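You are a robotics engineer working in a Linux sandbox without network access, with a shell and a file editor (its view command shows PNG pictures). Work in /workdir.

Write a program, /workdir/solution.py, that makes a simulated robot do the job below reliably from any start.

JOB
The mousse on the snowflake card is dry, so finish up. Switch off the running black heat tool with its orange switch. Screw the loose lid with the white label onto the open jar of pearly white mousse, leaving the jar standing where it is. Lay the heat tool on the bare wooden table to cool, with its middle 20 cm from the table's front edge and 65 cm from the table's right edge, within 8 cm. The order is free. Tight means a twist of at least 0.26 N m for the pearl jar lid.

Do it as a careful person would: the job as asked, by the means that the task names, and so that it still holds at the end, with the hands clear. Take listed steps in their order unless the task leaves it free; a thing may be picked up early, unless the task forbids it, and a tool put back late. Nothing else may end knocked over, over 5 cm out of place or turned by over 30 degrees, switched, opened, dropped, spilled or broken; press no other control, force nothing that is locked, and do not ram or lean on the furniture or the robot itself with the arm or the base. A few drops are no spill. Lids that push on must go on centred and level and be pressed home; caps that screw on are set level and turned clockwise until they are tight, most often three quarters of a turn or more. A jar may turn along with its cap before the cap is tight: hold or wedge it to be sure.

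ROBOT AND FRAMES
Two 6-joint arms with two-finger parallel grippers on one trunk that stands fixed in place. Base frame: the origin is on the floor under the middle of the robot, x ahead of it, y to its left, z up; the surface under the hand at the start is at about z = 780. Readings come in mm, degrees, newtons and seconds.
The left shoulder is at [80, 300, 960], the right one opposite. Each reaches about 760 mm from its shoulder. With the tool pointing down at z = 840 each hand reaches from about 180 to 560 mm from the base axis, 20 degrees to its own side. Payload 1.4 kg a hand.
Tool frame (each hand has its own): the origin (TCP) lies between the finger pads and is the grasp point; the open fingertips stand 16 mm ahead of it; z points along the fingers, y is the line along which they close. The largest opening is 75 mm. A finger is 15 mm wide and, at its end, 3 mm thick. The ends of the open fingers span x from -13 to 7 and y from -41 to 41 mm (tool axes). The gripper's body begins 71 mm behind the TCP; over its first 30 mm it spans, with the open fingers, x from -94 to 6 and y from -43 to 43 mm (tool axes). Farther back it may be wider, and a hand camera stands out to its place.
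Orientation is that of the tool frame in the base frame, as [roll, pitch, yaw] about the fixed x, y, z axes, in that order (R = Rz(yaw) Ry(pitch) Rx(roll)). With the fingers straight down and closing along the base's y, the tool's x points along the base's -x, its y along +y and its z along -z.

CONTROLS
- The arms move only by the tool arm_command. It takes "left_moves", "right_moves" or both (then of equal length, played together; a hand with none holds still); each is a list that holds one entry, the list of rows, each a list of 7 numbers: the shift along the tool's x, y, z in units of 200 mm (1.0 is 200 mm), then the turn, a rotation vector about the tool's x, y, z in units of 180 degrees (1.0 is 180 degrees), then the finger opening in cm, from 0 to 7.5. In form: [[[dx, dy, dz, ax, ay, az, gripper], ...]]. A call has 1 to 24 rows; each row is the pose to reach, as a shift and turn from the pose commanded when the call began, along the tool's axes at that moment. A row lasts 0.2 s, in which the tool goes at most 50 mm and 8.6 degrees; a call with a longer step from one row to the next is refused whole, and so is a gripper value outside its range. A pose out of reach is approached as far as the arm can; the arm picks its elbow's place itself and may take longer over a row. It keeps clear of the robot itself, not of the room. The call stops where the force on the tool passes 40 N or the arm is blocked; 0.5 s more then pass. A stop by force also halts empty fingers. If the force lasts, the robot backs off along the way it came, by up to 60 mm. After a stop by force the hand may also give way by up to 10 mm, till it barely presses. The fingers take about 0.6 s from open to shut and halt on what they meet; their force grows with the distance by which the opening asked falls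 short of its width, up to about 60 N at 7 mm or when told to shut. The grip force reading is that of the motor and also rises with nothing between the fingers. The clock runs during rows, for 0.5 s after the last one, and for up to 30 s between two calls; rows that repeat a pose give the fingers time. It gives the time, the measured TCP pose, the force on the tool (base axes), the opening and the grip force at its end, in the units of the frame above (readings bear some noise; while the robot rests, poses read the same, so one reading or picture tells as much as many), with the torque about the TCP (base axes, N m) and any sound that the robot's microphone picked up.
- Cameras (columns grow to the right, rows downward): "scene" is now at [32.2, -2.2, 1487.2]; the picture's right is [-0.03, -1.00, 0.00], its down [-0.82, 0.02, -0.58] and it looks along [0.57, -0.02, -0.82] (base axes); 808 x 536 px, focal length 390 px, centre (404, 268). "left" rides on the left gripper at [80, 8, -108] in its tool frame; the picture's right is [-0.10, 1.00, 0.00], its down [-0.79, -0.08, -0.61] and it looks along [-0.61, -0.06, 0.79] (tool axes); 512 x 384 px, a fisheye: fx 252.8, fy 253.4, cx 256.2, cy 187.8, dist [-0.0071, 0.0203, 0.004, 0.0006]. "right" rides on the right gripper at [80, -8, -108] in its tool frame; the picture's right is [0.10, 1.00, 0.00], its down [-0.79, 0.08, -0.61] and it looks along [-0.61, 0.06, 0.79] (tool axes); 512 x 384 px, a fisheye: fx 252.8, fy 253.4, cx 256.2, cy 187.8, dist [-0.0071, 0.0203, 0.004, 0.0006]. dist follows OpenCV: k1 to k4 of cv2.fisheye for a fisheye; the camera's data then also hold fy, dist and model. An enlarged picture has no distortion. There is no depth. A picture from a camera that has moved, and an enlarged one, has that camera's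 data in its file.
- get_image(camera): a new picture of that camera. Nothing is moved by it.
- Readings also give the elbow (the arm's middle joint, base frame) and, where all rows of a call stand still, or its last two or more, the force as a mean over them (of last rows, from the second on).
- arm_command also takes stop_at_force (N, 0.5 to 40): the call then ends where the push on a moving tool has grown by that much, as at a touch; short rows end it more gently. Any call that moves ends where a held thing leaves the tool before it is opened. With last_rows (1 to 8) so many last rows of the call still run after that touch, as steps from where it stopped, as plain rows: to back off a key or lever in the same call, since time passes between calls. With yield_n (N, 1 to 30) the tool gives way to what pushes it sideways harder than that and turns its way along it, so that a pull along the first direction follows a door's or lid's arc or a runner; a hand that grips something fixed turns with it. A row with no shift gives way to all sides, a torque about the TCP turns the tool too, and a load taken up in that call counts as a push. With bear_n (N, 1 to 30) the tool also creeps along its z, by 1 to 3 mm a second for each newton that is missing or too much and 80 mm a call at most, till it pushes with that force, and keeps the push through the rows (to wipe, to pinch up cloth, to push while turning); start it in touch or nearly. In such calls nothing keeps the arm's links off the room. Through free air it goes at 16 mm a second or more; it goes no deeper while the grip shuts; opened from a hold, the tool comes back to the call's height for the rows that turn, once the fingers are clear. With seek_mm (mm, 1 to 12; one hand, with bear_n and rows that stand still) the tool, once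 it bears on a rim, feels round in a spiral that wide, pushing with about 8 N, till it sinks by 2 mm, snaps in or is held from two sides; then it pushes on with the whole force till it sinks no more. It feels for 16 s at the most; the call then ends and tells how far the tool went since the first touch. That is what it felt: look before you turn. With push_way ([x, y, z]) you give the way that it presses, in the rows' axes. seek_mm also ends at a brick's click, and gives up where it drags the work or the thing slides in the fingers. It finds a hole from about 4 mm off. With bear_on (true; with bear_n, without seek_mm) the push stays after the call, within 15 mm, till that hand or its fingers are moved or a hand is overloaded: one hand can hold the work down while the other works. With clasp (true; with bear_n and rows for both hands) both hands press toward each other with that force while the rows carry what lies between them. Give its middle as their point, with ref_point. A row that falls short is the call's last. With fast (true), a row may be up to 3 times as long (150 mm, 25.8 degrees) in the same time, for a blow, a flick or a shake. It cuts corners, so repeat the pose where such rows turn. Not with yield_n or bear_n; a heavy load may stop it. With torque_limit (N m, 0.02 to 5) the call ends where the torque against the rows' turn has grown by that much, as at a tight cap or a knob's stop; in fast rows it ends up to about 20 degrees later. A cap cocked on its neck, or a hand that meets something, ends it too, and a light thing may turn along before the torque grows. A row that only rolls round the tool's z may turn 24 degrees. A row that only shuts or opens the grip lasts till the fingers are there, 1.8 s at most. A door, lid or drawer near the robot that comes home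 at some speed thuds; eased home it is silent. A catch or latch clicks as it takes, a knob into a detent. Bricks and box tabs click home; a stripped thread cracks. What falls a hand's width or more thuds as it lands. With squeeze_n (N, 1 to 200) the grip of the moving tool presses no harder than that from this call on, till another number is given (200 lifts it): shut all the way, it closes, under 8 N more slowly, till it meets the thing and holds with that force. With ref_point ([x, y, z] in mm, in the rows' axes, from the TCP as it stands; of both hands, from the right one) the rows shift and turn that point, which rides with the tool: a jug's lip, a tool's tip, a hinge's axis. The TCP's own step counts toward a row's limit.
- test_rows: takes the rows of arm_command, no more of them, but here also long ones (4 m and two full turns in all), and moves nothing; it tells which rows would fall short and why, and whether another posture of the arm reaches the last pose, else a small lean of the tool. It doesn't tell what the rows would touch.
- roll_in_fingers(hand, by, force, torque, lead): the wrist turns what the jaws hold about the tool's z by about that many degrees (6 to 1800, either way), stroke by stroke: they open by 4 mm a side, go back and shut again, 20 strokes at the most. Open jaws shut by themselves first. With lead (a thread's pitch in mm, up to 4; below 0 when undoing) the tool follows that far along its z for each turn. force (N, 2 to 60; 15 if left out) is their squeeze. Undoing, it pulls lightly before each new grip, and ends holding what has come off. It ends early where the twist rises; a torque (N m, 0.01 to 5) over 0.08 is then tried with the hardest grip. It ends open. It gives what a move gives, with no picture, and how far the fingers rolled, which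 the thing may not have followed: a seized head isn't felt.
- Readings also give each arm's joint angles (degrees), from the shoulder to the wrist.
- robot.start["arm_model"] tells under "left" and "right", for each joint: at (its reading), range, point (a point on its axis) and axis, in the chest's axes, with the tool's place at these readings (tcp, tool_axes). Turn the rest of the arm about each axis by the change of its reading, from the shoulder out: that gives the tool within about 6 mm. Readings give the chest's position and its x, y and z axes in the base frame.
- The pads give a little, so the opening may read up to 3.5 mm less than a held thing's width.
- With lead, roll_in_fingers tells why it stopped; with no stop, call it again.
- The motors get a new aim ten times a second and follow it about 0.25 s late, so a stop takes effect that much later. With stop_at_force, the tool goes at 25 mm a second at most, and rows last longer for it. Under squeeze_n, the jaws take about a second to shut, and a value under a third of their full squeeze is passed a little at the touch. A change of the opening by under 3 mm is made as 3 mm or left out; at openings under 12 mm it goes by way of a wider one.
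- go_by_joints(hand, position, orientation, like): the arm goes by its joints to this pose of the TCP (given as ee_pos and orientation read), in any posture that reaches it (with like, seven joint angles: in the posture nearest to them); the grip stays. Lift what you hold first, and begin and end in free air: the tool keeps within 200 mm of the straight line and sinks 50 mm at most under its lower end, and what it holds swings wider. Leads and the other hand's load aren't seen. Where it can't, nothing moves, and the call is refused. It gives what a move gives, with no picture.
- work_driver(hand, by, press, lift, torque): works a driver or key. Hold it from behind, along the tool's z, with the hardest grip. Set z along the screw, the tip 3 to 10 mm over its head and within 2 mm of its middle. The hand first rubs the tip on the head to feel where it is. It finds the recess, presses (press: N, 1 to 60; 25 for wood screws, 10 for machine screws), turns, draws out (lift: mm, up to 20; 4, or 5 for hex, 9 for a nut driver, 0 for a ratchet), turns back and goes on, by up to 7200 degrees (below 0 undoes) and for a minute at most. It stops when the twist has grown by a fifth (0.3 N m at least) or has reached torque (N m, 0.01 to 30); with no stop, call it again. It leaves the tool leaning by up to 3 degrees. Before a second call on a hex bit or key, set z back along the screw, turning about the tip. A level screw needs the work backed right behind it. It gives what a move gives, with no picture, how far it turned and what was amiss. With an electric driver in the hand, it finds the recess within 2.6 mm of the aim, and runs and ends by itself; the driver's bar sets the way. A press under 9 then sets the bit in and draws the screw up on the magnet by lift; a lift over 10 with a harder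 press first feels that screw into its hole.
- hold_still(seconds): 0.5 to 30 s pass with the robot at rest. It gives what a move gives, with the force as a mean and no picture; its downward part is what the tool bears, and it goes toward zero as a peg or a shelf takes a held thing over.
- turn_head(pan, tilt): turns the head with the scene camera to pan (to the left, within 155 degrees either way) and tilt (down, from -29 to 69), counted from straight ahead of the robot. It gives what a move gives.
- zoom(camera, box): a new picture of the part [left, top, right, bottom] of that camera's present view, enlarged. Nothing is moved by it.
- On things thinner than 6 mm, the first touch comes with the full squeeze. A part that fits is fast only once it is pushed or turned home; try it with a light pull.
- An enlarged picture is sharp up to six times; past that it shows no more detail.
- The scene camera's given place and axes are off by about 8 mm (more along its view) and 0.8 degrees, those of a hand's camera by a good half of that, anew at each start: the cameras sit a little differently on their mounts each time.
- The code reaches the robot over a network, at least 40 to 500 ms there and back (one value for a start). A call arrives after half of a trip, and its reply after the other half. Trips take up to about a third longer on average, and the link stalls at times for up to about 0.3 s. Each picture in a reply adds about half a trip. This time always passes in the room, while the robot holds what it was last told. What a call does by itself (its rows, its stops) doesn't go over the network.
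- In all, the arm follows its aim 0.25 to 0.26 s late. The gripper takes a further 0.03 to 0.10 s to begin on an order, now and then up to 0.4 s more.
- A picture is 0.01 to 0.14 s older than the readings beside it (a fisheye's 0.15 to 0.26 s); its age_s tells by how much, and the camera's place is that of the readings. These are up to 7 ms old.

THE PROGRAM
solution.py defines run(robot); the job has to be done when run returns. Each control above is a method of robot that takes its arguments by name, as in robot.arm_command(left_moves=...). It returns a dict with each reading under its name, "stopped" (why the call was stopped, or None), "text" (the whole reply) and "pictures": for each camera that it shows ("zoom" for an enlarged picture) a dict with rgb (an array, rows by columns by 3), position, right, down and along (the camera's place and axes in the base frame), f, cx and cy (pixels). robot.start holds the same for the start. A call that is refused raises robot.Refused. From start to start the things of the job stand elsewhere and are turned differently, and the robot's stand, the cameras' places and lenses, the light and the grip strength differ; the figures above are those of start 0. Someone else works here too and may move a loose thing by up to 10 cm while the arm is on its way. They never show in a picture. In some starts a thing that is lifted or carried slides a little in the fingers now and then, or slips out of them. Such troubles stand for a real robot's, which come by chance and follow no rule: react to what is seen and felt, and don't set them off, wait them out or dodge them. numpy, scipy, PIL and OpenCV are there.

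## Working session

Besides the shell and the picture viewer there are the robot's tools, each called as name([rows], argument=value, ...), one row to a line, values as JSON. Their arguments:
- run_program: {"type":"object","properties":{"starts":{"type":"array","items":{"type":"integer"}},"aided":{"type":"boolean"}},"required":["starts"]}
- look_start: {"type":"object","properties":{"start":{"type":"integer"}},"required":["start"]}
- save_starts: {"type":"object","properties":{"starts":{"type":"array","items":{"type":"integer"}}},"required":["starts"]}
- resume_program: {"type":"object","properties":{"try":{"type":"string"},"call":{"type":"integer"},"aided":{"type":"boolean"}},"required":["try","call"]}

Start 0 reads:
clock: 0.0
left_ee_pos: [397.3, 298.7, 884.8]
left_orientation: [-179.6, 0.1, 179.6]
left_wrist_force: [-0.6, -0.7, 0.5]
left_torque: [0.02, -0.02, 0.02]
left_grip_width: 75.1
left_finger_force: 0.0
left_joint angles: [0.1, 26.7, 0.0, 93.3, 59.9, 89.6, -0.3]
left_elbow: [199.0, 300.0, 1195.8]
right_ee_pos: [398.0, -297.4, 884.4]
right_orientation: [179.7, 0.3, -179.5]
right_wrist_force: [0.3, 0.1, 0.8]
right_torque: [0.01, 0.02, -0.01]
right_grip_width: 75.1
right_finger_force: 0.0
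right_joint angles: [0.3, 26.7, 0.0, 93.3, 59.6, 89.7, -0.2]
right_elbow: [198.9, -299.0, 1196.1]
chest position: [0.1, -0.1, 960.1]
chest axes: [[1.0, 0.0, 0.0], [0.0, 1.0, 0.0], [0.0, 0.0, 1.0]]
head pan, tilt: [-1.6, 54.9]
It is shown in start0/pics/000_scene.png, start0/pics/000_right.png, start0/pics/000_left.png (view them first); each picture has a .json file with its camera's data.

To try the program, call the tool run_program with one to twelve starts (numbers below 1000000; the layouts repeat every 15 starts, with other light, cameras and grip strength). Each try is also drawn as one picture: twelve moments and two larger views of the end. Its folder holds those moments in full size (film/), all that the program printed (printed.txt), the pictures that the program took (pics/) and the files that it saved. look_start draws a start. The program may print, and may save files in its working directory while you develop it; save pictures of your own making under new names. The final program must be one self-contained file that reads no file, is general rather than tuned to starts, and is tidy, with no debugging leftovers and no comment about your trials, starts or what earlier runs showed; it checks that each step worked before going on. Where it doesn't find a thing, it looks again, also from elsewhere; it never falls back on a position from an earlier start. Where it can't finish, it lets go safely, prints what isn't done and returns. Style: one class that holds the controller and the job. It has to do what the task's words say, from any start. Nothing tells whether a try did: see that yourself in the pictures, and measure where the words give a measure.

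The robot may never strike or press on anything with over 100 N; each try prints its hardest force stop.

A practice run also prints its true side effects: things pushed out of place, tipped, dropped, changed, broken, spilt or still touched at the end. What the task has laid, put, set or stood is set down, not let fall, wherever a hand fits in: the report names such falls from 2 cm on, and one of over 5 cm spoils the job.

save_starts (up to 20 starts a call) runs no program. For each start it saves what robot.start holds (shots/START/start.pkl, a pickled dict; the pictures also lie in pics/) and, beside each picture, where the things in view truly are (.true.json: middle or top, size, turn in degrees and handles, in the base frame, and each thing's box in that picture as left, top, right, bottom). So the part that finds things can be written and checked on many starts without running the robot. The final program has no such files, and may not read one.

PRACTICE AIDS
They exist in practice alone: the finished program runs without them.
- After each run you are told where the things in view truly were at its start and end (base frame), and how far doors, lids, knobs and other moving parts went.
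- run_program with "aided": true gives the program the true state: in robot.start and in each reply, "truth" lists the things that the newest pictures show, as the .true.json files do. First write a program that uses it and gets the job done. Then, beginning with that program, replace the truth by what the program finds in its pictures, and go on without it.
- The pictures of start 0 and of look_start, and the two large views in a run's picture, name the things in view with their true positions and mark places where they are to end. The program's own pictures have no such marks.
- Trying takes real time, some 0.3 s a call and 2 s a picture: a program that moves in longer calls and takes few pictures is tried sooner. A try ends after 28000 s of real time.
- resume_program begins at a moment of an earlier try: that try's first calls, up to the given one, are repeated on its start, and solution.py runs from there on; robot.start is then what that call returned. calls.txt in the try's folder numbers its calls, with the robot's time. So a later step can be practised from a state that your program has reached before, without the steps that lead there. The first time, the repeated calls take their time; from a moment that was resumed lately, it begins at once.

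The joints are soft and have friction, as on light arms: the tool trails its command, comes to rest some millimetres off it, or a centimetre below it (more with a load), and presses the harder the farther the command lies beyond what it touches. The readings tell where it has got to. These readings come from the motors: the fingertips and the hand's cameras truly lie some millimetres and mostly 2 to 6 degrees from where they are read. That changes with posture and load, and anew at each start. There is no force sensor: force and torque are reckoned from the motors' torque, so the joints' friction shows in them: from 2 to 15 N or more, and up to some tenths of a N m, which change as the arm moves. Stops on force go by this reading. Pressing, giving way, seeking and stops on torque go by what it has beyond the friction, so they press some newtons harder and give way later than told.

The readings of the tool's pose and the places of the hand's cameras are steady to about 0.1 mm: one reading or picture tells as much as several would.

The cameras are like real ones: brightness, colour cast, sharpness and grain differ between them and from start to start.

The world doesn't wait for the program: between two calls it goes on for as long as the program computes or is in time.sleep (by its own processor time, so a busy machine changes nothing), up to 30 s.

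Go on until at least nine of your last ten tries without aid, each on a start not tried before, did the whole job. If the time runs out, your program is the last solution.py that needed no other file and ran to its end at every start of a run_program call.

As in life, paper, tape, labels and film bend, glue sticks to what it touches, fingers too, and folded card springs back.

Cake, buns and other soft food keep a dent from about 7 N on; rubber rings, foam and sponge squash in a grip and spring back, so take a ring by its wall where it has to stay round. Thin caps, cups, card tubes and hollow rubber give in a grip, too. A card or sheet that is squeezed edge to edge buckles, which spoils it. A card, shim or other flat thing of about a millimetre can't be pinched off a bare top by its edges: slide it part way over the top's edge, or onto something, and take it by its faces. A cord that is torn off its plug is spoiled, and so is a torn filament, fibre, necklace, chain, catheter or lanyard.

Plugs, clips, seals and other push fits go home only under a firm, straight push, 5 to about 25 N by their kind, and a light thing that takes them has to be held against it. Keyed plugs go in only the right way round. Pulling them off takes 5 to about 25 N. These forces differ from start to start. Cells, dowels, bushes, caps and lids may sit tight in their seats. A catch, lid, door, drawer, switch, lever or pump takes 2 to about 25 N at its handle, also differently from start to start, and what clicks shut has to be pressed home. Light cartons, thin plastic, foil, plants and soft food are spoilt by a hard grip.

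```bash
cd /workdir; ls -laR . | head -50; cat start0/pics/*.json; nproc; python3 --version
```

```text
.:
total 16
drwxr-xr-x  4 agent agent 4096 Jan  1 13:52 .
drwxr-xr-x 22 root  root  4096 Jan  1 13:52 ..
drwxr-xr-x  2 agent agent 4096 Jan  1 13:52 pics
drwxr-xr-x  3 agent agent 4096 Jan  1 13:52 start0

./pics:
total 8
drwxr-xr-x 2 agent agent 4096 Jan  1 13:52 .
drwxr-xr-x 4 agent agent 4096 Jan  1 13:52 ..

./start0:
total 12
drwxr-xr-x 3 agent agent 4096 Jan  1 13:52 .
drwxr-xr-x 4 agent agent 4096 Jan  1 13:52 ..
drwxr-xr-x 2 agent agent 4096 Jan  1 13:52 pics

./start0/pics:
total 1124
drwxr-xr-x 2 agent agent   4096 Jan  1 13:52 .
drwxr-xr-x 3 agent agent   4096 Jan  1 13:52 ..
-rw-r--r-- 1 agent agent    272 Jan  1  1970 000_left.json
-rw-r--r-- 1 agent agent 258185 Jan  1  1970 000_left.png
-rw-r--r-- 1 agent agent    271 Jan  1  1970 000_right.json
-rw-r--r-- 1 agent agent 267985 Jan  1  1970 000_right.png
-rw-r--r-- 1 agent agent    194 Jan  1  1970 000_scene.json
-rw-r--r-- 1 agent agent 597331 Jan  1  1970 000_scene.png
{"position": [316.1, 309.0, 992.5], "right": [0.1043, 0.9945, -0.0059], "down": [0.7851, -0.0787, 0.6145], "along": [0.6107, -0.0687, -0.7889], "f": 252.8, "cx": 256.2, "cy": 187.8, "fy": 253.4, "dist": [-0.0071, 0.0203, 0.004, 0.0006], "model": "fisheye", "age_s": 0.179}{"position": [318.5, -306.8, 991.1], "right": [-0.1061, 0.9943, 0.0049], "down": [0.7831, 0.0805, 0.6166], "along": [0.6127, 0.0693, -0.7873], "f": 252.8, "cx": 256.2, "cy": 187.8, "fy": 253.4, "dist": [-0.0071, 0.0203, 0.004, 0.0006], "model": "fisheye", "age_s": 0.256}{"position": [32.2, -2.2, 1487.2], "right": [-0.0284, -0.9996, 0.0], "down": [-0.8177, 0.0232, -0.5751], "along": [0.5749, -0.0163, -0.8181], "f": 389.6, "cx": 404.0, "cy": 268.0, "age_s": 0.04}2
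Python 3.13.15
```

View /workdir/start0/pics/000_scene.png

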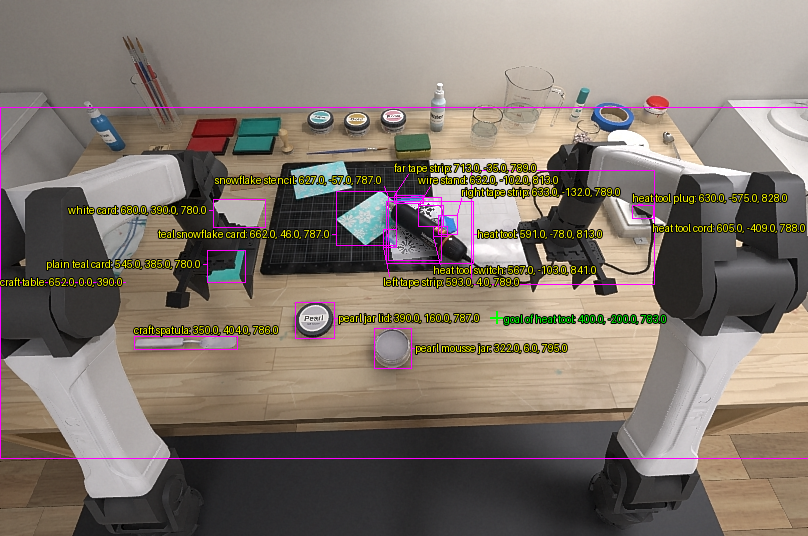

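View /workdir/start0/pics/000_right.png

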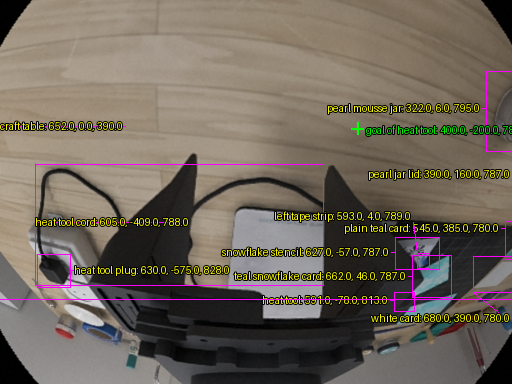

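View /workdir/start0/pics/000_left.png

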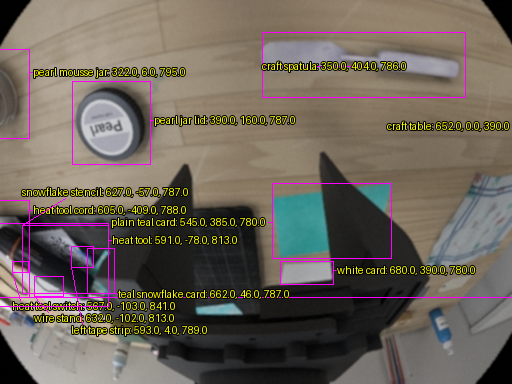

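save_starts(starts=[0,1,2,3,4,5,6,7,8,9,10,11,12,13,14])

```text
shots/0: start.pkl, pics/000_scene.true.json, pics/000_right.true.json, pics/000_left.true.json
shots/1: start.pkl, pics/000_scene.true.json, pics/000_right.true.json, pics/000_left.true.json
shots/2: start.pkl, pics/000_scene.true.json, pics/000_right.true.json, pics/000_left.true.json
shots/3: start.pkl, pics/000_scene.true.json, pics/000_right.true.json, pics/000_left.true.json
shots/4: start.pkl, pics/000_scene.true.json, pics/000_right.true.json, pics/000_left.true.json
shots/5: start.pkl, pics/000_scene.true.json, pics/000_right.true.json, pics/000_left.true.json
shots/6: start.pkl, pics/000_scene.true.json, pics/000_right.true.json, pics/000_left.true.json
shots/7: start.pkl, pics/000_scene.true.json, pics/000_right.true.json, pics/000_left.true.json
shots/8: start.pkl, pics/000_scene.true.json, pics/000_right.true.json, pics/000_left.true.json
shots/9: start.pkl, pics/000_scene.true.json, pics/000_right.true.json, pics/000_left.true.json
shots/10: start.pkl, pics/000_scene.true.json, pics/000_right.true.json, pics/000_left.true.json
shots/11: start.pkl, pics/000_scene.true.json, pics/000_right.true.json, pics/000_left.true.json
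shots/12: start.pkl, pics/000_scene.true.json, pics/000_right.true.json, pics/000_left.true.json
shots/13: start.pkl, pics/000_scene.true.json, pics/000_right.true.json, pics/000_left.true.json
shots/14: start.pkl, pics/000_scene.true.json, pics/000_right.true.json, pics/000_left.true.json
```

```bash
cd /workdir; ls -R shots | head -30; cat shots/0/pics/*scene*.true.json
```

```text
shots:
0
1
10
11
12
13
14
2
3
4
5
6
7
8
9

shots/0:
pics
start.pkl

shots/0/pics:
000_left.json
000_left.png
000_left.true.json
000_right.json
000_right.png
000_right.true.json
000_scene.json
000_scene.png
{"time_s": 0.0, "things": [{"name": "heat tool switch", "centre": [567.0, -103.0, 841.0], "handles": [[567.0, -102.0, 845.0]], "moves": "turns", "axis": [-0.71, 0.7, 0.0], "pivot": [567.0, -103.0, 840.0], "now": 14.0, "shut_open": [0.0, 14.0], "box": [433, 226, 447, 236]}, {"name": "pearl mousse jar", "centre": [322.0, 6.0, 795.0], "size": [70.0, 70.0, 30.0], "yaw": 79.0, "tilt": 0, "foot_top_z": [780.0, 810.0], "box": [374, 328, 411, 368]}, {"name": "heat tool", "centre": [591.0, -78.0, 813.0], "size": [244.0, 52.0, 52.0], "yaw": 45.0, "tilt": 0, "foot_top_z": [787.0, 839.0], "box": [386, 201, 473, 263]}, {"name": "craft table", "centre": [652.0, 0.0, 390.0], "size": [1700.0, 903.0, 780.0], "yaw": -90.0, "tilt": 0, "foot_top_z": [0.0, 780.0], "box": [0, 107, 808, 458]}, {"name": "pearl jar lid", "centre": [390.0, 160.0, 787.0], "size": [73.0, 73.0, 14.0], "yaw": -90.0, "tilt": 0, "foot_top_z": [780.0, 793.0], "box": [295, 302, 334, 338]}, {"name": "craft spatula", "centre": [350.0, 404.0, 786.0], "size": [189.0, 25.0, 13.0], "yaw": -90.0, "tilt": 0, "foot_top_z": [779.0, 792.0], "box": [134, 336, 237, 349]}, {"name": "plain teal card", "centre": [545.0, 385.0, 780.0], "corners": [[604.0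, 319.0, 780.0], [594.0, 459.0, 780.0], [486.0, 451.0, 780.0], [496.0, 311.0, 780.0]], "top_z": 780.0, "own_corners": [[486.0, 451.0, 780.0], [496.0, 311.0, 780.0], [604.0, 319.0, 780.0], [594.0, 459.0, 780.0]], "lies_open": 1.0, "box": [207, 250, 245, 282]}, {"name": "heat tool cord", "centre": [605.0, -409.0, 788.0], "corners": [[814.0, -410.0, 783.0], [506.0, -164.0, 813.0], [482.0, -530.0, 783.0], [600.0, -575.0, 839.0]], "top_z": 839.0, "box": [471, 170, 654, 284]}, {"name": "right tape strip", "centre": [633.0, -132.0, 789.0], "size": [41.0, 61.0, 3.0], "yaw": -90.0, "tilt": 0, "foot_top_z": [786.0, 791.0], "box": [438, 215, 457, 234]}, {"name": "wire stand", "centre": [632.0, -102.0, 813.0], "handles": [[632.0, -113.0, 835.0]], "moves": "turns", "axis": [0.0, 0.0, 1.0], "pivot": [638.0, -60.0, 813.0], "now": 0.0, "shut_open": [0.0, 65.0], "box": [418, 205, 443, 226]}, {"name": "white card", "centre": [680.0, 390.0, 780.0], "corners": [[740.0, 455.0, 780.0], [632.0, 464.0, 780.0], [620.0, 325.0, 780.0], [728.0, 316.0, 780.0]], "top_z": 780.0, "own_corners": [[632.0, 464.0, 780.0], [620.0, 325.0, 780.0], [728.0, 316.0, 780.0], [740.0, 455.0, 780.0]], "lies_open": 1.0, "box": [213, 199, 265, 227]}, {"name": "snowflake stencil", "centre": [627.0, -57.0, 787.0], "size": [136.0, 180.0, 0.0], "yaw": -84.0, "tilt": 0, "foot_top_z": [787.0, 787.0], "box": [388, 197, 441, 260]}, {"name": "left tape strip", "centre": [593.0, 4.0, 789.0], "size": [29.0, 55.0, 3.0], "yaw": -90.0, "tilt": 0, "foot_top_z": [786.0, 791.0], "box": [383, 229, 396, 247]}, {"name": "heat tool plug", "centre": [630.0, -575.0, 828.0], "size": [36.0, 40.0, 43.0], "yaw": -90.0, "tilt": 0, "foot_top_z": [806.0, 849.0], "box": [632, 205, 653, 218]}, {"name": "teal snowflake card", "centre": [662.0, 46.0, 787.0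], "corners": [[748.0, 29.0, 787.0], [656.0, 134.0, 787.0], [575.0, 62.0, 787.0], [668.0, -43.0, 788.0]], "top_z": 788.0, "own_corners": [[575.0, 62.0, 787.0], [668.0, -43.0, 788.0], [748.0, 29.0, 787.0], [656.0, 134.0, 787.0]], "lies_open": 1.0, "box": [336, 191, 396, 245]}, {"name": "far tape strip", "centre": [713.0, -35.0, 789.0], "size": [83.0, 32.0, 3.0], "yaw": -90.0, "tilt": 0, "foot_top_z": [786.0, 791.0], "box": [394, 195, 423, 203]}]}
```

```bash
cd /workdir; cat > /tmp/a.py <<'E'
import json,pickle,numpy as np
for s in range(15):
    t=json.load(open(f'shots/{s}/pics/000_scene.true.json'))
    d={x['name']:x for x in t['things']}
    st=pickle.load(open(f'shots/{s}/start.pkl','rb'))
    if s==0:
        print(st.keys()); print(st['text']); print(st['arm_model'])
    print('---',s, st['left_ee_pos'],st['right_ee_pos'],st['pictures']['scene']['position'],st['pictures']['scene']['f'], st.get('head pan, tilt'))
    for n in ['heat tool','heat tool switch','pearl mousse jar','pearl jar lid','craft table','wire stand','heat tool plug','heat tool cord']:
        x=d.get(n)
        if x: print('  ',n,{k:v for k,v in x.items() if k not in('name','box')})
    print('   others',[n for n in d])
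E
python3 /tmp/a.py
```

```text
dict_keys(['stopped', 'text', 'clock', 'left_ee_pos', 'left_orientation', 'left_wrist_force', 'left_torque', 'left_grip_width', 'left_finger_force', 'left_joint angles', 'left_elbow', 'right_ee_pos', 'right_orientation', 'right_wrist_force', 'right_torque', 'right_grip_width', 'right_finger_force', 'right_joint angles', 'right_elbow', 'chest position', 'chest axes', 'head pan, tilt', 'pictures', 'arm_model'])
clock: 0.0
left_ee_pos: [397.3, 298.7, 884.8]
left_orientation: [-179.6, 0.1, 179.6]
left_wrist_force: [-0.6, -0.7, 0.5]
left_torque: [0.02, -0.02, 0.02]
left_grip_width: 75.1
left_finger_force: 0.0
left_joint angles: [0.1, 26.7, 0.0, 93.3, 59.9, 89.6, -0.3]
left_elbow: [199.0, 300.0, 1195.8]
right_ee_pos: [398.0, -297.4, 884.4]
right_orientation: [179.7, 0.3, -179.5]
right_wrist_force: [0.3, 0.1, 0.8]
right_torque: [0.01, 0.02, -0.01]
right_grip_width: 75.1
right_finger_force: 0.0
right_joint angles: [0.3, 26.7, 0.0, 93.3, 59.6, 89.7, -0.2]
right_elbow: [198.9, -299.0, 1196.1]
chest position: [0.1, -0.1, 960.1]
chest axes: [[1.0, 0.0, 0.0], [0.0, 1.0, 0.0], [0.0, 0.0, 1.0]]
head pan, tilt: [-1.6, 54.9]
{'left': {'at': [0.08, 26.74, 0.0, 93.27, 59.9, 89.62, -0.28], 'range': [[-148.0, 173.0], [-88.0, 118.0], [0.0, 0.0], [2.0, 175.0], [-88.0, 88.0], [2.0, 178.0], [-118.0, 118.0]], 'point': [[60.0, 300.0, -40.9], [80.0, 299.9, 0.0], [80.0, 299.9, 0.0], [198.8, 299.8, 235.8], [440.9, 299.4, 165.2], [480.6, 299.4, 91.3], [441.1, 299.2, 55.9]], 'axis': [[0.0, 0.0, -1.0], [0.0014, 1.0, 0.0], [0.0, 0.0, 0.0], [0.0014, 1.0, 0.0], [0.0014, 1.0, 0.0], [1.0, -0.0014, 0.0017], [-0.0017, 0.0067, 1.0]], 'slides': [False, False, False, False, False, False, False], 'tcp': [397.4, 298.6, -75.2], 'tool_axes': [[-1.0, 0.0062, -0.0018], [0.0062, 1.0, -0.0067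], [0.0017, -0.0067, -1.0]]}, 'right': {'at': [0.31, 26.74, 0.0, 93.34, 59.64, 89.72, -0.21], 'range': [[-148.0, 173.0], [-88.0, 118.0], [0.0, 0.0], [2.0, 175.0], [-88.0, 88.0], [2.0, 178.0], [-118.0, 118.0]], 'point': [[60.0, -300.0, -40.9], [80.0, -299.9, 0.0], [80.0, -299.9, 0.0], [198.8, -299.2, 235.8], [440.9, -297.9, 164.9], [480.7, -297.8, 91.1], [441.4, -297.8, 55.6]], 'axis': [[0.0, 0.0, 1.0], [-0.0053, 1.0, 0.0], [0.0, 0.0, 0.0], [-0.0053, 1.0, 0.0], [-0.0053, 1.0, 0.0], [-1.0, -0.0053, -0.0048], [0.0048, 0.0049, -1.0]], 'slides': [False, False, False, False, False, False, False], 'tcp': [398.0, -297.5, -75.6], 'tool_axes': [[-1.0, -0.009, -0.0048], [-0.009, 0.9999, 0.0049], [0.0048, 0.0049, -1.0]]}}
--- 0 [397.3, 298.7, 884.8] [398.0, -297.4, 884.4] [  32.2   -2.2 1487.2] 389.6 [-1.6, 54.9]
   heat tool {'centre': [591.0, -78.0, 813.0], 'size': [244.0, 52.0, 52.0], 'yaw': 45.0, 'tilt': 0, 'foot_top_z': [787.0, 839.0]}
   heat tool switch {'centre': [567.0, -103.0, 841.0], 'handles': [[567.0, -102.0, 845.0]], 'moves': 'turns', 'axis': [-0.71, 0.7, 0.0], 'pivot': [567.0, -103.0, 840.0], 'now': 14.0, 'shut_open': [0.0, 14.0]}
   pearl mousse jar {'centre': [322.0, 6.0, 795.0], 'size': [70.0, 70.0, 30.0], 'yaw': 79.0, 'tilt': 0, 'foot_top_z': [780.0, 810.0]}
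   pearl jar lid {'centre': [390.0, 160.0, 787.0], 'size': [73.0, 73.0, 14.0], 'yaw': -90.0, 'tilt': 0, 'foot_top_z': [780.0, 793.0]}
   craft table {'centre': [652.0, 0.0, 390.0], 'size': [1700.0, 903.0, 780.0], 'yaw': -90.0, 'tilt': 0, 'foot_top_z': [0.0, 780.0]}
   wire stand {'centre': [632.0, -102.0, 813.0], 'handles': [[632.0, -113.0, 835.0]], 'moves': 'turns', 'axis': [0.0, 0.0, 1.0], 'pivot': [638.0, -60.0, 813.0], 'now': 0.0, 'shut_open': [0.0, 65.0]}
   heat tool plug {'centre': [630.0, -575.0, 828.0], 'size': [36.0, 40.0, 43.0], 'yaw': -90.0, 'tilt': 0, 'foot_top_z': [806.0, 849.0]}
   heat tool cord {'centre': [605.0, -409.0, 788.0], 'corners': [[814.0, -410.0, 783.0], [506.0, -164.0, 813.0], [482.0, -530.0, 783.0], [600.0, -575.0, 839.0]], 'top_z': 839.0}
   others ['heat tool switch', 'pearl mousse jar', 'heat tool', 'craft table', 'pearl jar lid', 'craft spatula', 'plain teal card', 'heat tool cord', 'right tape strip', 'wire stand', 'white card', 'snowflake stencil', 'left tape strip', 'heat tool plug', 'teal snowflake card', 'far tape strip']
--- 1 [398.6, 299.2, 885.0] [396.1, -299.4, 884.3] [ 3.3500e+01 -5.0000e-01  1.4886e+03] 321.9 [-0.3, 53.8]
   heat tool {'centre': [591.0, -78.0, 813.0], 'size': [244.0, 52.0, 52.0], 'yaw': 45.0, 'tilt': 0, 'foot_top_z': [787.0, 839.0]}
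   heat tool switch {'centre': [567.0, -103.0, 841.0], 'handles': [[567.0, -102.0, 845.0]], 'moves': 'turns', 'axis': [-0.71, 0.7, 0.0], 'pivot': [567.0, -103.0, 840.0], 'now': 14.0, 'shut_open': [0.0, 14.0]}
   pearl mousse jar {'centre': [340.0, -40.0, 795.0], 'size': [70.0, 70.0, 30.0], 'yaw': 12.0, 'tilt': 0, 'foot_top_z': [780.0, 810.0]}
   pearl jar lid {'centre': [390.0, 160.0, 787.0], 'size': [73.0, 73.0, 14.0], 'yaw': -90.0, 'tilt': 0, 'foot_top_z': [780.0, 793.0]}
   craft table {'centre': [652.0, 0.0, 390.0], 'size': [1700.0, 903.0, 780.0], 'yaw': -90.0, 'tilt': 0, 'foot_top_z': [0.0, 780.0]}
   wire stand {'centre': [632.0, -102.0, 813.0], 'handles': [[632.0, -113.0, 835.0]], 'moves': 'turns', 'axis': [0.0, 0.0, 1.0], 'pivot': [638.0, -60.0, 813.0], 'now': 0.0, 'shut_open': [0.0, 65.0]}
   heat tool plug {'centre': [630.0, -575.0, 828.0], 'size': [36.0, 40.0, 43.0], 'yaw': -90.0, 'tilt': 0, 'foot_top_z': [806.0, 849.0]}
   heat tool cord {'centre': [605.0, -409.0, 788.0], 'corners': [[814.0, -410.0, 783.0], [506.0, -164.0, 813.0], [482.0, -530.0, 783.0], [600.0, -575.0, 839.0]], 'top_z': 839.0}
   others ['heat tool switch', 'pearl mousse jar', 'heat tool', 'craft table', 'pearl jar lid', 'craft spatula', 'plain teal card', 'heat tool cord', 'right tape strip', 'white card', 'wire stand', 'snowflake stencil', 'left tape strip', 'heat tool plug', 'teal snowflake card', 'far tape strip']
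--- 2 [399.6, 300.2, 885.0] [398.7, -302.3, 884.3] [  38.8  -21.2 1499.5] 370.2 [-14.1, 46.4]
   heat tool {'centre': [641.0, -128.0, 813.0], 'size': [244.0, 52.0, 52.0], 'yaw': 45.0, 'tilt': 0, 'foot_top_z': [787.0, 839.0]}
   heat tool switch {'centre': [617.0, -153.0, 841.0], 'handles': [[617.0, -152.0, 845.0]], 'moves': 'turns', 'axis': [-0.71, 0.7, 0.0], 'pivot': [617.0, -153.0, 840.0], 'now': 14.0, 'shut_open': [0.0, 14.0]}
   pearl mousse jar {'centre': [420.0, -60.0, 795.0], 'size': [70.0, 70.0, 30.0], 'yaw': 141.0, 'tilt': 0, 'foot_top_z': [780.0, 810.0]}
   pearl jar lid {'centre': [440.0, 110.0, 787.0], 'size': [73.0, 73.0, 14.0], 'yaw': -90.0, 'tilt': 0, 'foot_top_z': [780.0, 793.0]}
   craft table {'centre': [702.0, -50.0, 390.0], 'size': [1700.0, 903.0, 780.0], 'yaw': -90.0, 'tilt': 0, 'foot_top_z': [0.0, 780.0]}
   wire stand {'centre': [682.0, -152.0, 813.0], 'handles': [[682.0, -163.0, 835.0]], 'moves': 'turns', 'axis': [0.0, 0.0, 1.0], 'pivot': [688.0, -110.0, 813.0], 'now': 0.0, 'shut_open': [0.0, 65.0]}
   heat tool plug {'centre': [680.0, -625.0, 828.0], 'size': [36.0, 40.0, 43.0], 'yaw': -90.0, 'tilt': 0, 'foot_top_z': [806.0, 849.0]}
   heat tool cord {'centre': [655.0, -459.0, 788.0], 'corners': [[864.0, -460.0, 783.0], [556.0, -214.0, 813.0], [532.0, -580.0, 783.0], [650.0, -625.0, 839.0]], 'top_z': 839.0}
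   others ['heat tool switch', 'pearl mousse jar', 'heat tool', 'craft table', 'craft spatula', 'pearl jar lid', 'plain teal card', 'heat tool cord', 'right tape strip', 'wire stand', 'white card', 'snowflake stencil', 'left tape strip', 'glass craft mat', 'heat tool plug', 'far tape strip']
--- 3 [396.7, 299.6, 884.8] [396.6, -297.7, 884.4] [  24.3   -5.5 1479.2] 314.3 [-4.5, 61.0]
   heat tool {'centre': [641.0, -78.0, 813.0], 'size': [244.0, 52.0, 52.0], 'yaw': 45.0, 'tilt': 0, 'foot_top_z': [787.0, 839.0]}
   heat tool switch {'centre': [617.0, -103.0, 841.0], 'handles': [[617.0, -102.0, 845.0]], 'moves': 'turns', 'axis': [-0.71, 0.7, 0.0], 'pivot': [617.0, -103.0, 840.0], 'now': 14.0, 'shut_open': [0.0, 14.0]}
   pearl mousse jar {'centre': [405.0, 23.0, 795.0], 'size': [70.0, 70.0, 30.0], 'yaw': 52.0, 'tilt': 0, 'foot_top_z': [780.0, 810.0]}
   pearl jar lid {'centre': [440.0, 160.0, 787.0], 'size': [73.0, 73.0, 14.0], 'yaw': -90.0, 'tilt': 0, 'foot_top_z': [780.0, 793.0]}
   craft table {'centre': [702.0, 0.0, 390.0], 'size': [1700.0, 903.0, 780.0], 'yaw': -90.0, 'tilt': 0, 'foot_top_z': [0.0, 780.0]}
   wire stand {'centre': [682.0, -102.0, 813.0], 'handles': [[682.0, -113.0, 835.0]], 'moves': 'turns', 'axis': [0.0, 0.0, 1.0], 'pivot': [688.0, -60.0, 813.0], 'now': 0.0, 'shut_open': [0.0, 65.0]}
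   heat tool plug {'centre': [680.0, -575.0, 828.0], 'size': [36.0, 40.0, 43.0], 'yaw': -90.0, 'tilt': 0, 'foot_top_z': [806.0, 849.0]}
   heat tool cord {'centre': [655.0, -409.0, 788.0], 'corners': [[864.0, -410.0, 783.0], [556.0, -164.0, 813.0], [532.0, -530.0, 783.0], [650.0, -575.0, 839.0]], 'top_z': 839.0}
   others ['heat tool switch', 'pearl mousse jar', 'heat tool', 'craft table', 'craft spatula', 'pearl jar lid', 'plain teal card', 'heat tool cord', 'right tape strip', 'wire stand', 'white card', 'snowflake stencil', 'left tape strip', 'heat tool plug', 'teal snowflake card']
--- 4 [397.0, 299.1, 885.6] [397.7, -298.9, 884.4] [  31.3   22.4 1489.7] 305.1 [16.2, 53.0]
   heat tool {'centre': [591.0, -78.0, 813.0], 'size': [244.0, 52.0, 52.0], 'yaw': 45.0, 'tilt': 0, 'foot_top_z': [787.0, 839.0]}
   heat tool switch {'centre': [567.0, -103.0, 841.0], 'handles': [[567.0, -102.0, 845.0]], 'moves': 'turns', 'axis': [-0.71, 0.7, 0.0], 'pivot': [567.0, -103.0, 840.0], 'now': 14.0, 'shut_open': [0.0, 14.0]}
   pearl mousse jar {'centre': [365.0, 16.0, 795.0], 'size': [70.0, 70.0, 30.0], 'yaw': -141.0, 'tilt': 0, 'foot_top_z': [780.0, 810.0]}
   pearl jar lid {'centre': [390.0, 160.0, 787.0], 'size': [73.0, 73.0, 14.0], 'yaw': -90.0, 'tilt': 0, 'foot_top_z': [780.0, 793.0]}
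   craft table {'centre': [652.0, 0.0, 390.0], 'size': [1700.0, 903.0, 780.0], 'yaw': -90.0, 'tilt': 0, 'foot_top_z': [0.0, 780.0]}
   wire stand {'centre': [632.0, -102.0, 813.0], 'handles': [[632.0, -113.0, 835.0]], 'moves': 'turns', 'axis': [0.0, 0.0, 1.0], 'pivot': [638.0, -60.0, 813.0], 'now': 0.0, 'shut_open': [0.0, 65.0]}
   heat tool plug {'centre': [630.0, -575.0, 828.0], 'size': [36.0, 40.0, 43.0], 'yaw': -90.0, 'tilt': 0, 'foot_top_z': [806.0, 849.0]}
   heat tool cord {'centre': [605.0, -409.0, 788.0], 'corners': [[814.0, -410.0, 783.0], [506.0, -164.0, 813.0], [482.0, -530.0, 783.0], [600.0, -575.0, 839.0]], 'top_z': 839.0}
   others ['heat tool switch', 'pearl mousse jar', 'heat tool', 'craft table', 'pearl jar lid', 'craft spatula', 'plain teal card', 'heat tool cord', 'right tape strip', 'wire stand', 'white card', 'snowflake stencil', 'heat tool plug', 'left tape strip', 'teal snowflake card', 'far tape strip']
--- 5 [397.5, 302.6, 885.7] [397.3, -297.6, 884.3] [  30.2  -25.3 1489.7] 361.6 [-18.4, 53.1]
   heat tool {'centre': [541.0, -78.0, 813.0], 'size': [244.0, 52.0, 52.0], 'yaw': 45.0, 'tilt': 0, 'foot_top_z': [787.0, 839.0]}
   heat tool switch {'centre': [517.0, -103.0, 841.0], 'handles': [[517.0, -102.0, 845.0]], 'moves': 'turns', 'axis': [-0.71, 0.7, 0.0], 'pivot': [517.0, -103.0, 840.0], 'now': 14.0, 'shut_open': [0.0, 14.0]}
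   pearl mousse jar {'centre': [348.0, 41.0, 795.0], 'size': [70.0, 70.0, 30.0], 'yaw': -45.0, 'tilt': 0, 'foot_top_z': [780.0, 810.0]}
   pearl jar lid {'centre': [340.0, 160.0, 787.0], 'size': [73.0, 73.0, 14.0], 'yaw': -90.0, 'tilt': 0, 'foot_top_z': [780.0, 793.0]}
   craft table {'centre': [602.0, 0.0, 390.0], 'size': [1700.0, 903.0, 780.0], 'yaw': -90.0, 'tilt': 0, 'foot_top_z': [0.0, 780.0]}
   wire stand {'centre': [582.0, -102.0, 813.0], 'handles': [[582.0, -113.0, 835.0]], 'moves': 'turns', 'axis': [0.0, 0.0, 1.0], 'pivot': [588.0, -60.0, 813.0], 'now': 0.0, 'shut_open': [0.0, 65.0]}
   heat tool plug {'centre': [580.0, -575.0, 828.0], 'size': [36.0, 40.0, 43.0], 'yaw': -90.0, 'tilt': 0, 'foot_top_z': [806.0, 849.0]}
   heat tool cord {'centre': [555.0, -409.0, 788.0], 'corners': [[764.0, -410.0, 783.0], [456.0, -164.0, 813.0], [432.0, -530.0, 783.0], [550.0, -575.0, 839.0]], 'top_z': 839.0}
   others ['heat tool switch', 'pearl mousse jar', 'heat tool', 'craft table', 'plain teal card', 'pearl jar lid', 'craft spatula', 'heat tool cord', 'right tape strip', 'white card', 'wire stand', 'snowflake stencil', 'heat tool plug', 'left tape strip', 'teal snowflake card', 'brown gift tag']
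--- 6 [397.7, 302.6, 884.8] [399.1, -297.6, 883.7] [  39.5  -24.7 1502.1] 350.9 [-16.1, 44.7]
   heat tool {'centre': [591.0, -78.0, 813.0], 'size': [244.0, 52.0, 52.0], 'yaw': 45.0, 'tilt': 0, 'foot_top_z': [787.0, 839.0]}
   heat tool switch {'centre': [567.0, -103.0, 841.0], 'handles': [[567.0, -102.0, 845.0]], 'moves': 'turns', 'axis': [-0.71, 0.7, 0.0], 'pivot': [567.0, -103.0, 840.0], 'now': 14.0, 'shut_open': [0.0, 14.0]}
   pearl mousse jar {'centre': [439.0, 72.0, 795.0], 'size': [70.0, 70.0, 30.0], 'yaw': 179.0, 'tilt': 0, 'foot_top_z': [780.0, 810.0]}
   pearl jar lid {'centre': [390.0, 160.0, 787.0], 'size': [73.0, 73.0, 14.0], 'yaw': -90.0, 'tilt': 0, 'foot_top_z': [780.0, 793.0]}
   craft table {'centre': [652.0, 0.0, 390.0], 'size': [1700.0, 903.0, 780.0], 'yaw': -90.0, 'tilt': 0, 'foot_top_z': [0.0, 780.0]}
   wire stand {'centre': [632.0, -102.0, 813.0], 'handles': [[632.0, -113.0, 835.0]], 'moves': 'turns', 'axis': [0.0, 0.0, 1.0], 'pivot': [638.0, -60.0, 813.0], 'now': 0.0, 'shut_open': [0.0, 65.0]}
   heat tool plug {'centre': [630.0, -575.0, 828.0], 'size': [36.0, 40.0, 43.0], 'yaw': -90.0, 'tilt': 0, 'foot_top_z': [806.0, 849.0]}
   heat tool cord {'centre': [605.0, -409.0, 788.0], 'corners': [[814.0, -410.0, 783.0], [506.0, -164.0, 813.0], [482.0, -530.0, 783.0], [600.0, -575.0, 839.0]], 'top_z': 839.0}
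   others ['heat tool switch', 'pearl mousse jar', 'heat tool', 'craft table', 'pearl jar lid', 'craft spatula', 'plain teal card', 'heat tool cord', 'right tape strip', 'wire stand', 'white card', 'snowflake stencil', 'heat tool plug', 'left tape strip', 'teal snowflake card', 'far tape strip']
--- 7 [398.1, 301.1, 886.1] [397.7, -299.3, 884.5] [  39.8   10.8 1498.1] 376.1 [7.2, 47.3]
   heat tool {'centre': [641.0, -78.0, 813.0], 'size': [244.0, 52.0, 52.0], 'yaw': 45.0, 'tilt': 0, 'foot_top_z': [787.0, 839.0]}
   heat tool switch {'centre': [617.0, -103.0, 841.0], 'handles': [[617.0, -102.0, 845.0]], 'moves': 'turns', 'axis': [-0.71, 0.7, 0.0], 'pivot': [617.0, -103.0, 840.0], 'now': 14.0, 'shut_open': [0.0, 14.0]}
   pearl mousse jar {'centre': [432.0, 69.0, 795.0], 'size': [70.0, 70.0, 30.0], 'yaw': 82.0, 'tilt': 0, 'foot_top_z': [780.0, 810.0]}
   pearl jar lid {'centre': [440.0, 160.0, 787.0], 'size': [73.0, 73.0, 14.0], 'yaw': -90.0, 'tilt': 0, 'foot_top_z': [780.0, 793.0]}
   craft table {'centre': [702.0, 0.0, 390.0], 'size': [1700.0, 903.0, 780.0], 'yaw': -90.0, 'tilt': 0, 'foot_top_z': [0.0, 780.0]}
   wire stand {'centre': [682.0, -102.0, 813.0], 'handles': [[682.0, -113.0, 835.0]], 'moves': 'turns', 'axis': [0.0, 0.0, 1.0], 'pivot': [688.0, -60.0, 813.0], 'now': 0.0, 'shut_open': [0.0, 65.0]}
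   heat tool plug {'centre': [680.0, -575.0, 828.0], 'size': [36.0, 40.0, 43.0], 'yaw': -90.0, 'tilt': 0, 'foot_top_z': [806.0, 849.0]}
   heat tool cord {'centre': [655.0, -409.0, 788.0], 'corners': [[864.0, -410.0, 783.0], [556.0, -164.0, 813.0], [532.0, -530.0, 783.0], [650.0, -575.0, 839.0]], 'top_z': 839.0}
   others ['heat tool switch', 'pearl mousse jar', 'heat tool', 'craft table', 'craft spatula', 'pearl jar lid', 'plain teal card', 'heat tool cord', 'right tape strip', 'wire stand', 'white card', 'snowflake stencil', 'left tape strip', 'heat tool plug', 'teal snowflake card']
--- 8 [396.7, 302.5, 885.8] [397.8, -300.7, 884.6] [  30.2  -25.9 1490. ] 322.0 [-18.8, 52.9]
   heat tool {'centre': [641.0, -28.0, 813.0], 'size': [244.0, 52.0, 52.0], 'yaw': 45.0, 'tilt': 0, 'foot_top_z': [787.0, 839.0]}
   heat tool switch {'centre': [617.0, -53.0, 841.0], 'handles': [[617.0, -52.0, 845.0]], 'moves': 'turns', 'axis': [-0.71, 0.7, 0.0], 'pivot': [617.0, -53.0, 840.0], 'now': 14.0, 'shut_open': [0.0, 14.0]}
   pearl mousse jar {'centre': [477.0, 96.0, 795.0], 'size': [70.0, 70.0, 30.0], 'yaw': -6.0, 'tilt': 0, 'foot_top_z': [780.0, 810.0]}
   pearl jar lid {'centre': [440.0, 210.0, 787.0], 'size': [73.0, 73.0, 14.0], 'yaw': -90.0, 'tilt': 0, 'foot_top_z': [780.0, 793.0]}
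   craft table {'centre': [702.0, 50.0, 390.0], 'size': [1700.0, 903.0, 780.0], 'yaw': -90.0, 'tilt': 0, 'foot_top_z': [0.0, 780.0]}
   wire stand {'centre': [682.0, -52.0, 813.0], 'handles': [[682.0, -63.0, 835.0]], 'moves': 'turns', 'axis': [0.0, 0.0, 1.0], 'pivot': [688.0, -10.0, 813.0], 'now': 0.0, 'shut_open': [0.0, 65.0]}
   heat tool plug {'centre': [680.0, -525.0, 828.0], 'size': [36.0, 40.0, 43.0], 'yaw': -90.0, 'tilt': 0, 'foot_top_z': [806.0, 849.0]}
   heat tool cord {'centre': [655.0, -359.0, 788.0], 'corners': [[864.0, -360.0, 783.0], [556.0, -114.0, 813.0], [532.0, -480.0, 783.0], [650.0, -525.0, 839.0]], 'top_z': 839.0}
   others ['heat tool switch', 'pearl mousse jar', 'heat tool', 'craft table', 'pearl jar lid', 'craft spatula', 'plain teal card', 'heat tool cord', 'left tape strip', 'heat tool plug', 'right tape strip', 'white card', 'wire stand', 'teal snowflake card', 'snowflake stencil', 'glass craft mat']
--- 9 [398.9, 300.0, 884.6] [398.8, -303.2, 884.0] [  21.9   26.4 1481.4] 307.8 [21.3, 59.2]
   heat tool {'centre': [591.0, -28.0, 813.0], 'size': [244.0, 52.0, 52.0], 'yaw': 45.0, 'tilt': 0, 'foot_top_z': [787.0, 839.0]}
   heat tool switch {'centre': [567.0, -53.0, 841.0], 'handles': [[567.0, -52.0, 845.0]], 'moves': 'turns', 'axis': [-0.71, 0.7, 0.0], 'pivot': [567.0, -53.0, 840.0], 'now': 14.0, 'shut_open': [0.0, 14.0]}
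   pearl mousse jar {'centre': [330.0, 51.0, 795.0], 'size': [70.0, 70.0, 30.0], 'yaw': 143.0, 'tilt': 0, 'foot_top_z': [780.0, 810.0]}
   pearl jar lid {'centre': [390.0, 210.0, 787.0], 'size': [73.0, 73.0, 14.0], 'yaw': -90.0, 'tilt': 0, 'foot_top_z': [780.0, 793.0]}
   craft table {'centre': [652.0, 50.0, 390.0], 'size': [1700.0, 903.0, 780.0], 'yaw': -90.0, 'tilt': 0, 'foot_top_z': [0.0, 780.0]}
   wire stand {'centre': [632.0, -52.0, 813.0], 'handles': [[632.0, -63.0, 835.0]], 'moves': 'turns', 'axis': [0.0, 0.0, 1.0], 'pivot': [638.0, -10.0, 813.0], 'now': 0.0, 'shut_open': [0.0, 65.0]}
   heat tool plug {'centre': [630.0, -525.0, 828.0], 'size': [36.0, 40.0, 43.0], 'yaw': -90.0, 'tilt': 0, 'foot_top_z': [806.0, 849.0]}
   heat tool cord {'centre': [605.0, -359.0, 788.0], 'corners': [[814.0, -360.0, 783.0], [506.0, -114.0, 813.0], [482.0, -480.0, 783.0], [600.0, -525.0, 839.0]], 'top_z': 839.0}
   others ['heat tool switch', 'pearl mousse jar', 'heat tool', 'craft table', 'pearl jar lid', 'craft spatula', 'plain teal card', 'heat tool cord', 'heat tool plug', 'left tape strip', 'white card', 'right tape strip', 'teal snowflake card', 'wire stand', 'snowflake stencil', 'glass craft mat']
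--- 10 [398.8, 303.0, 885.5] [397.1, -300.7, 884.4] [  37.8  -19.1 1497.3] 407.9 [-12.9, 47.8]
   heat tool {'centre': [591.0, -78.0, 813.0], 'size': [244.0, 52.0, 52.0], 'yaw': 45.0, 'tilt': 0, 'foot_top_z': [787.0, 839.0]}
   heat tool switch {'centre': [567.0, -103.0, 841.0], 'handles': [[567.0, -102.0, 845.0]], 'moves': 'turns', 'axis': [-0.71, 0.7, 0.0], 'pivot': [567.0, -103.0, 840.0], 'now': 14.0, 'shut_open': [0.0, 14.0]}
   pearl mousse jar {'centre': [413.0, -17.0, 795.0], 'size': [70.0, 70.0, 30.0], 'yaw': -124.0, 'tilt': 0, 'foot_top_z': [780.0, 810.0]}
   pearl jar lid {'centre': [390.0, 160.0, 787.0], 'size': [73.0, 73.0, 14.0], 'yaw': -90.0, 'tilt': 0, 'foot_top_z': [780.0, 793.0]}
   craft table {'centre': [652.0, 0.0, 390.0], 'size': [1700.0, 903.0, 780.0], 'yaw': -90.0, 'tilt': 0, 'foot_top_z': [0.0, 780.0]}
   wire stand {'centre': [632.0, -102.0, 813.0], 'handles': [[632.0, -113.0, 835.0]], 'moves': 'turns', 'axis': [0.0, 0.0, 1.0], 'pivot': [638.0, -60.0, 813.0], 'now': 0.0, 'shut_open': [0.0, 65.0]}
   heat tool plug {'centre': [630.0, -575.0, 828.0], 'size': [36.0, 40.0, 43.0], 'yaw': -90.0, 'tilt': 0, 'foot_top_z': [806.0, 849.0]}
   heat tool cord {'centre': [605.0, -409.0, 788.0], 'corners': [[814.0, -410.0, 783.0], [506.0, -164.0, 813.0], [482.0, -530.0, 783.0], [600.0, -575.0, 839.0]], 'top_z': 839.0}
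   others ['heat tool switch', 'pearl mousse jar', 'heat tool', 'craft table', 'pearl jar lid', 'craft spatula', 'plain teal card', 'heat tool cord', 'right tape strip', 'white card', 'wire stand', 'snowflake stencil', 'heat tool plug', 'left tape strip', 'teal snowflake card', 'far tape strip']
--- 11 [396.4, 300.8, 885.7] [397.8, -299.1, 884.4] [  23.9   16.3 1480.4] 357.4 [13.1, 60.1]
   heat tool {'centre': [541.0, -78.0, 813.0], 'size': [244.0, 52.0, 52.0], 'yaw': 45.0, 'tilt': 0, 'foot_top_z': [787.0, 839.0]}
   heat tool switch {'centre': [517.0, -103.0, 841.0], 'handles': [[517.0, -102.0, 845.0]], 'moves': 'turns', 'axis': [-0.71, 0.7, 0.0], 'pivot': [517.0, -103.0, 840.0], 'now': 14.0, 'shut_open': [0.0, 14.0]}
   pearl mousse jar {'centre': [312.0, 26.0, 795.0], 'size': [70.0, 70.0, 30.0], 'yaw': -48.0, 'tilt': 0, 'foot_top_z': [780.0, 810.0]}
   pearl jar lid {'centre': [340.0, 160.0, 787.0], 'size': [73.0, 73.0, 14.0], 'yaw': -90.0, 'tilt': 0, 'foot_top_z': [780.0, 793.0]}
   craft table {'centre': [602.0, 0.0, 390.0], 'size': [1700.0, 903.0, 780.0], 'yaw': -90.0, 'tilt': 0, 'foot_top_z': [0.0, 780.0]}
   wire stand {'centre': [582.0, -102.0, 813.0], 'handles': [[582.0, -113.0, 835.0]], 'moves': 'turns', 'axis': [0.0, 0.0, 1.0], 'pivot': [588.0, -60.0, 813.0], 'now': 0.0, 'shut_open': [0.0, 65.0]}
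   heat tool plug {'centre': [580.0, -575.0, 828.0], 'size': [36.0, 40.0, 43.0], 'yaw': -90.0, 'tilt': 0, 'foot_top_z': [806.0, 849.0]}
   heat tool cord {'centre': [555.0, -409.0, 788.0], 'corners': [[764.0, -410.0, 783.0], [456.0, -164.0, 813.0], [432.0, -530.0, 783.0], [550.0, -575.0, 839.0]], 'top_z': 839.0}
   others ['heat tool switch', 'pearl mousse jar', 'heat tool', 'craft table', 'plain teal card', 'pearl jar lid', 'craft spatula', 'heat tool cord', 'right tape strip', 'white card', 'wire stand', 'snowflake stencil', 'heat tool plug', 'left tape strip', 'teal snowflake card', 'brown gift tag']
--- 12 [393.2, 302.9, 890.6] [395.9, -303.0, 884.2] [  20.4   19.3 1476.3] 348.5 [16.2, 62.5]
   heat tool {'centre': [591.0, -28.0, 813.0], 'size': [244.0, 52.0, 52.0], 'yaw': 45.0, 'tilt': 0, 'foot_top_z': [787.0, 839.0]}
   heat tool switch {'centre': [567.0, -53.0, 841.0], 'handles': [[567.0, -52.0, 845.0]], 'moves': 'turns', 'axis': [-0.71, 0.7, 0.0], 'pivot': [567.0, -53.0, 840.0], 'now': 14.0, 'shut_open': [0.0, 14.0]}
   pearl mousse jar {'centre': [306.0, 93.0, 795.0], 'size': [70.0, 70.0, 30.0], 'yaw': -135.0, 'tilt': 0, 'foot_top_z': [780.0, 810.0]}
   pearl jar lid {'centre': [390.0, 210.0, 787.0], 'size': [73.0, 73.0, 14.0], 'yaw': -90.0, 'tilt': 0, 'foot_top_z': [780.0, 793.0]}
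   craft table {'centre': [652.0, 50.0, 390.0], 'size': [1700.0, 903.0, 780.0], 'yaw': -90.0, 'tilt': 0, 'foot_top_z': [0.0, 780.0]}
   wire stand {'centre': [632.0, -52.0, 813.0], 'handles': [[632.0, -63.0, 835.0]], 'moves': 'turns', 'axis': [0.0, 0.0, 1.0], 'pivot': [638.0, -10.0, 813.0], 'now': 0.0, 'shut_open': [0.0, 65.0]}
   heat tool plug {'centre': [630.0, -525.0, 828.0], 'size': [36.0, 40.0, 43.0], 'yaw': -90.0, 'tilt': 0, 'foot_top_z': [806.0, 849.0]}
   heat tool cord {'centre': [605.0, -359.0, 788.0], 'corners': [[814.0, -360.0, 783.0], [506.0, -114.0, 813.0], [482.0, -480.0, 783.0], [600.0, -525.0, 839.0]], 'top_z': 839.0}
   others ['heat tool switch', 'pearl mousse jar', 'heat tool', 'craft table', 'pearl jar lid', 'craft spatula', 'plain teal card', 'heat tool cord', 'heat tool plug', 'left tape strip', 'white card', 'right tape strip', 'wire stand', 'teal snowflake card', 'snowflake stencil', 'glass craft mat']
--- 13 [397.1, 299.8, 885.3] [398.1, -299.7, 884.4] [  22.1  -19.1 1479.3] 340.3 [-15.7, 60.9]
   heat tool {'centre': [591.0, -78.0, 813.0], 'size': [244.0, 52.0, 52.0], 'yaw': 45.0, 'tilt': 0, 'foot_top_z': [787.0, 839.0]}
   heat tool switch {'centre': [567.0, -103.0, 841.0], 'handles': [[567.0, -102.0, 845.0]], 'moves': 'turns', 'axis': [-0.71, 0.7, 0.0], 'pivot': [567.0, -103.0, 840.0], 'now': 14.0, 'shut_open': [0.0, 14.0]}
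   pearl mousse jar {'centre': [361.0, -31.0, 795.0], 'size': [70.0, 70.0, 30.0], 'yaw': 48.0, 'tilt': 0, 'foot_top_z': [780.0, 810.0]}
   pearl jar lid {'centre': [390.0, 160.0, 787.0], 'size': [73.0, 73.0, 14.0], 'yaw': -90.0, 'tilt': 0, 'foot_top_z': [780.0, 793.0]}
   craft table {'centre': [652.0, 0.0, 390.0], 'size': [1700.0, 903.0, 780.0], 'yaw': -90.0, 'tilt': 0, 'foot_top_z': [0.0, 780.0]}
   wire stand {'centre': [632.0, -102.0, 813.0], 'handles': [[632.0, -113.0, 835.0]], 'moves': 'turns', 'axis': [0.0, 0.0, 1.0], 'pivot': [638.0, -60.0, 813.0], 'now': 0.0, 'shut_open': [0.0, 65.0]}
   heat tool plug {'centre': [630.0, -575.0, 828.0], 'size': [36.0, 40.0, 43.0], 'yaw': -90.0, 'tilt': 0, 'foot_top_z': [806.0, 849.0]}
   heat tool cord {'centre': [605.0, -409.0, 788.0], 'corners': [[814.0, -410.0, 783.0], [506.0, -164.0, 813.0], [482.0, -530.0, 783.0], [600.0, -575.0, 839.0]], 'top_z': 839.0}
   others ['heat tool switch', 'pearl mousse jar', 'heat tool', 'craft table', 'pearl jar lid', 'craft spatula', 'plain teal card', 'heat tool cord', 'right tape strip', 'wire stand', 'white card', 'snowflake stencil', 'heat tool plug', 'left tape strip', 'teal snowflake card', 'far tape strip']
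--- 14 [396.1, 297.3, 892.0] [398.5, -296.9, 884.1] [  25.8   -4.1 1480.5] 400.2 [-3.3, 60.0]
   heat tool {'centre': [541.0, -78.0, 813.0], 'size': [244.0, 52.0, 52.0], 'yaw': 45.0, 'tilt': 0, 'foot_top_z': [787.0, 839.0]}
   heat tool switch {'centre': [517.0, -103.0, 841.0], 'handles': [[517.0, -102.0, 845.0]], 'moves': 'turns', 'axis': [-0.71, 0.7, 0.0], 'pivot': [517.0, -103.0, 840.0], 'now': 14.0, 'shut_open': [0.0, 14.0]}
   pearl mousse jar {'centre': [277.0, 72.0, 795.0], 'size': [70.0, 70.0, 30.0], 'yaw': 4.0, 'tilt': 0, 'foot_top_z': [780.0, 810.0]}
   pearl jar lid {'centre': [340.0, 160.0, 787.0], 'size': [73.0, 73.0, 14.0], 'yaw': -90.0, 'tilt': 0, 'foot_top_z': [780.0, 793.0]}
   craft table {'centre': [602.0, 0.0, 390.0], 'size': [1700.0, 903.0, 780.0], 'yaw': -90.0, 'tilt': 0, 'foot_top_z': [0.0, 780.0]}
   wire stand {'centre': [582.0, -102.0, 813.0], 'handles': [[582.0, -113.0, 835.0]], 'moves': 'turns', 'axis': [0.0, 0.0, 1.0], 'pivot': [588.0, -60.0, 813.0], 'now': 0.0, 'shut_open': [0.0, 65.0]}
   heat tool plug {'centre': [580.0, -575.0, 828.0], 'size': [36.0, 40.0, 43.0], 'yaw': -90.0, 'tilt': 0, 'foot_top_z': [806.0, 849.0]}
   heat tool cord {'centre': [555.0, -409.0, 788.0], 'corners': [[764.0, -410.0, 783.0], [456.0, -164.0, 813.0], [432.0, -530.0, 783.0], [550.0, -575.0, 839.0]], 'top_z': 839.0}
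   others ['heat tool switch', 'pearl mousse jar', 'heat tool', 'craft table', 'plain teal card', 'pearl jar lid', 'craft spatula', 'heat tool cord', 'right tape strip', 'white card', 'wire stand', 'snowflake stencil', 'heat tool plug', 'left tape strip', 'teal snowflake card', 'brown gift tag']
```

```bash
cd /workdir; cat > /tmp/m.py <<'E'
import cv2,numpy as np
for k,ss in enumerate([range(0,6),range(6,12),range(12,15)]):
    ims=[cv2.imread(f'shots/{s}/pics/000_scene.png') for s in ss]
    while len(ims)<6: ims.append(ims[0]*0)
    cv2.imwrite(f'/tmp/m{k}.png',np.vstack([np.hstack(ims[i:i+2]) for i in (0,2,4)]))
E
python3 /tmp/m.py
```

```text
(no output)
```

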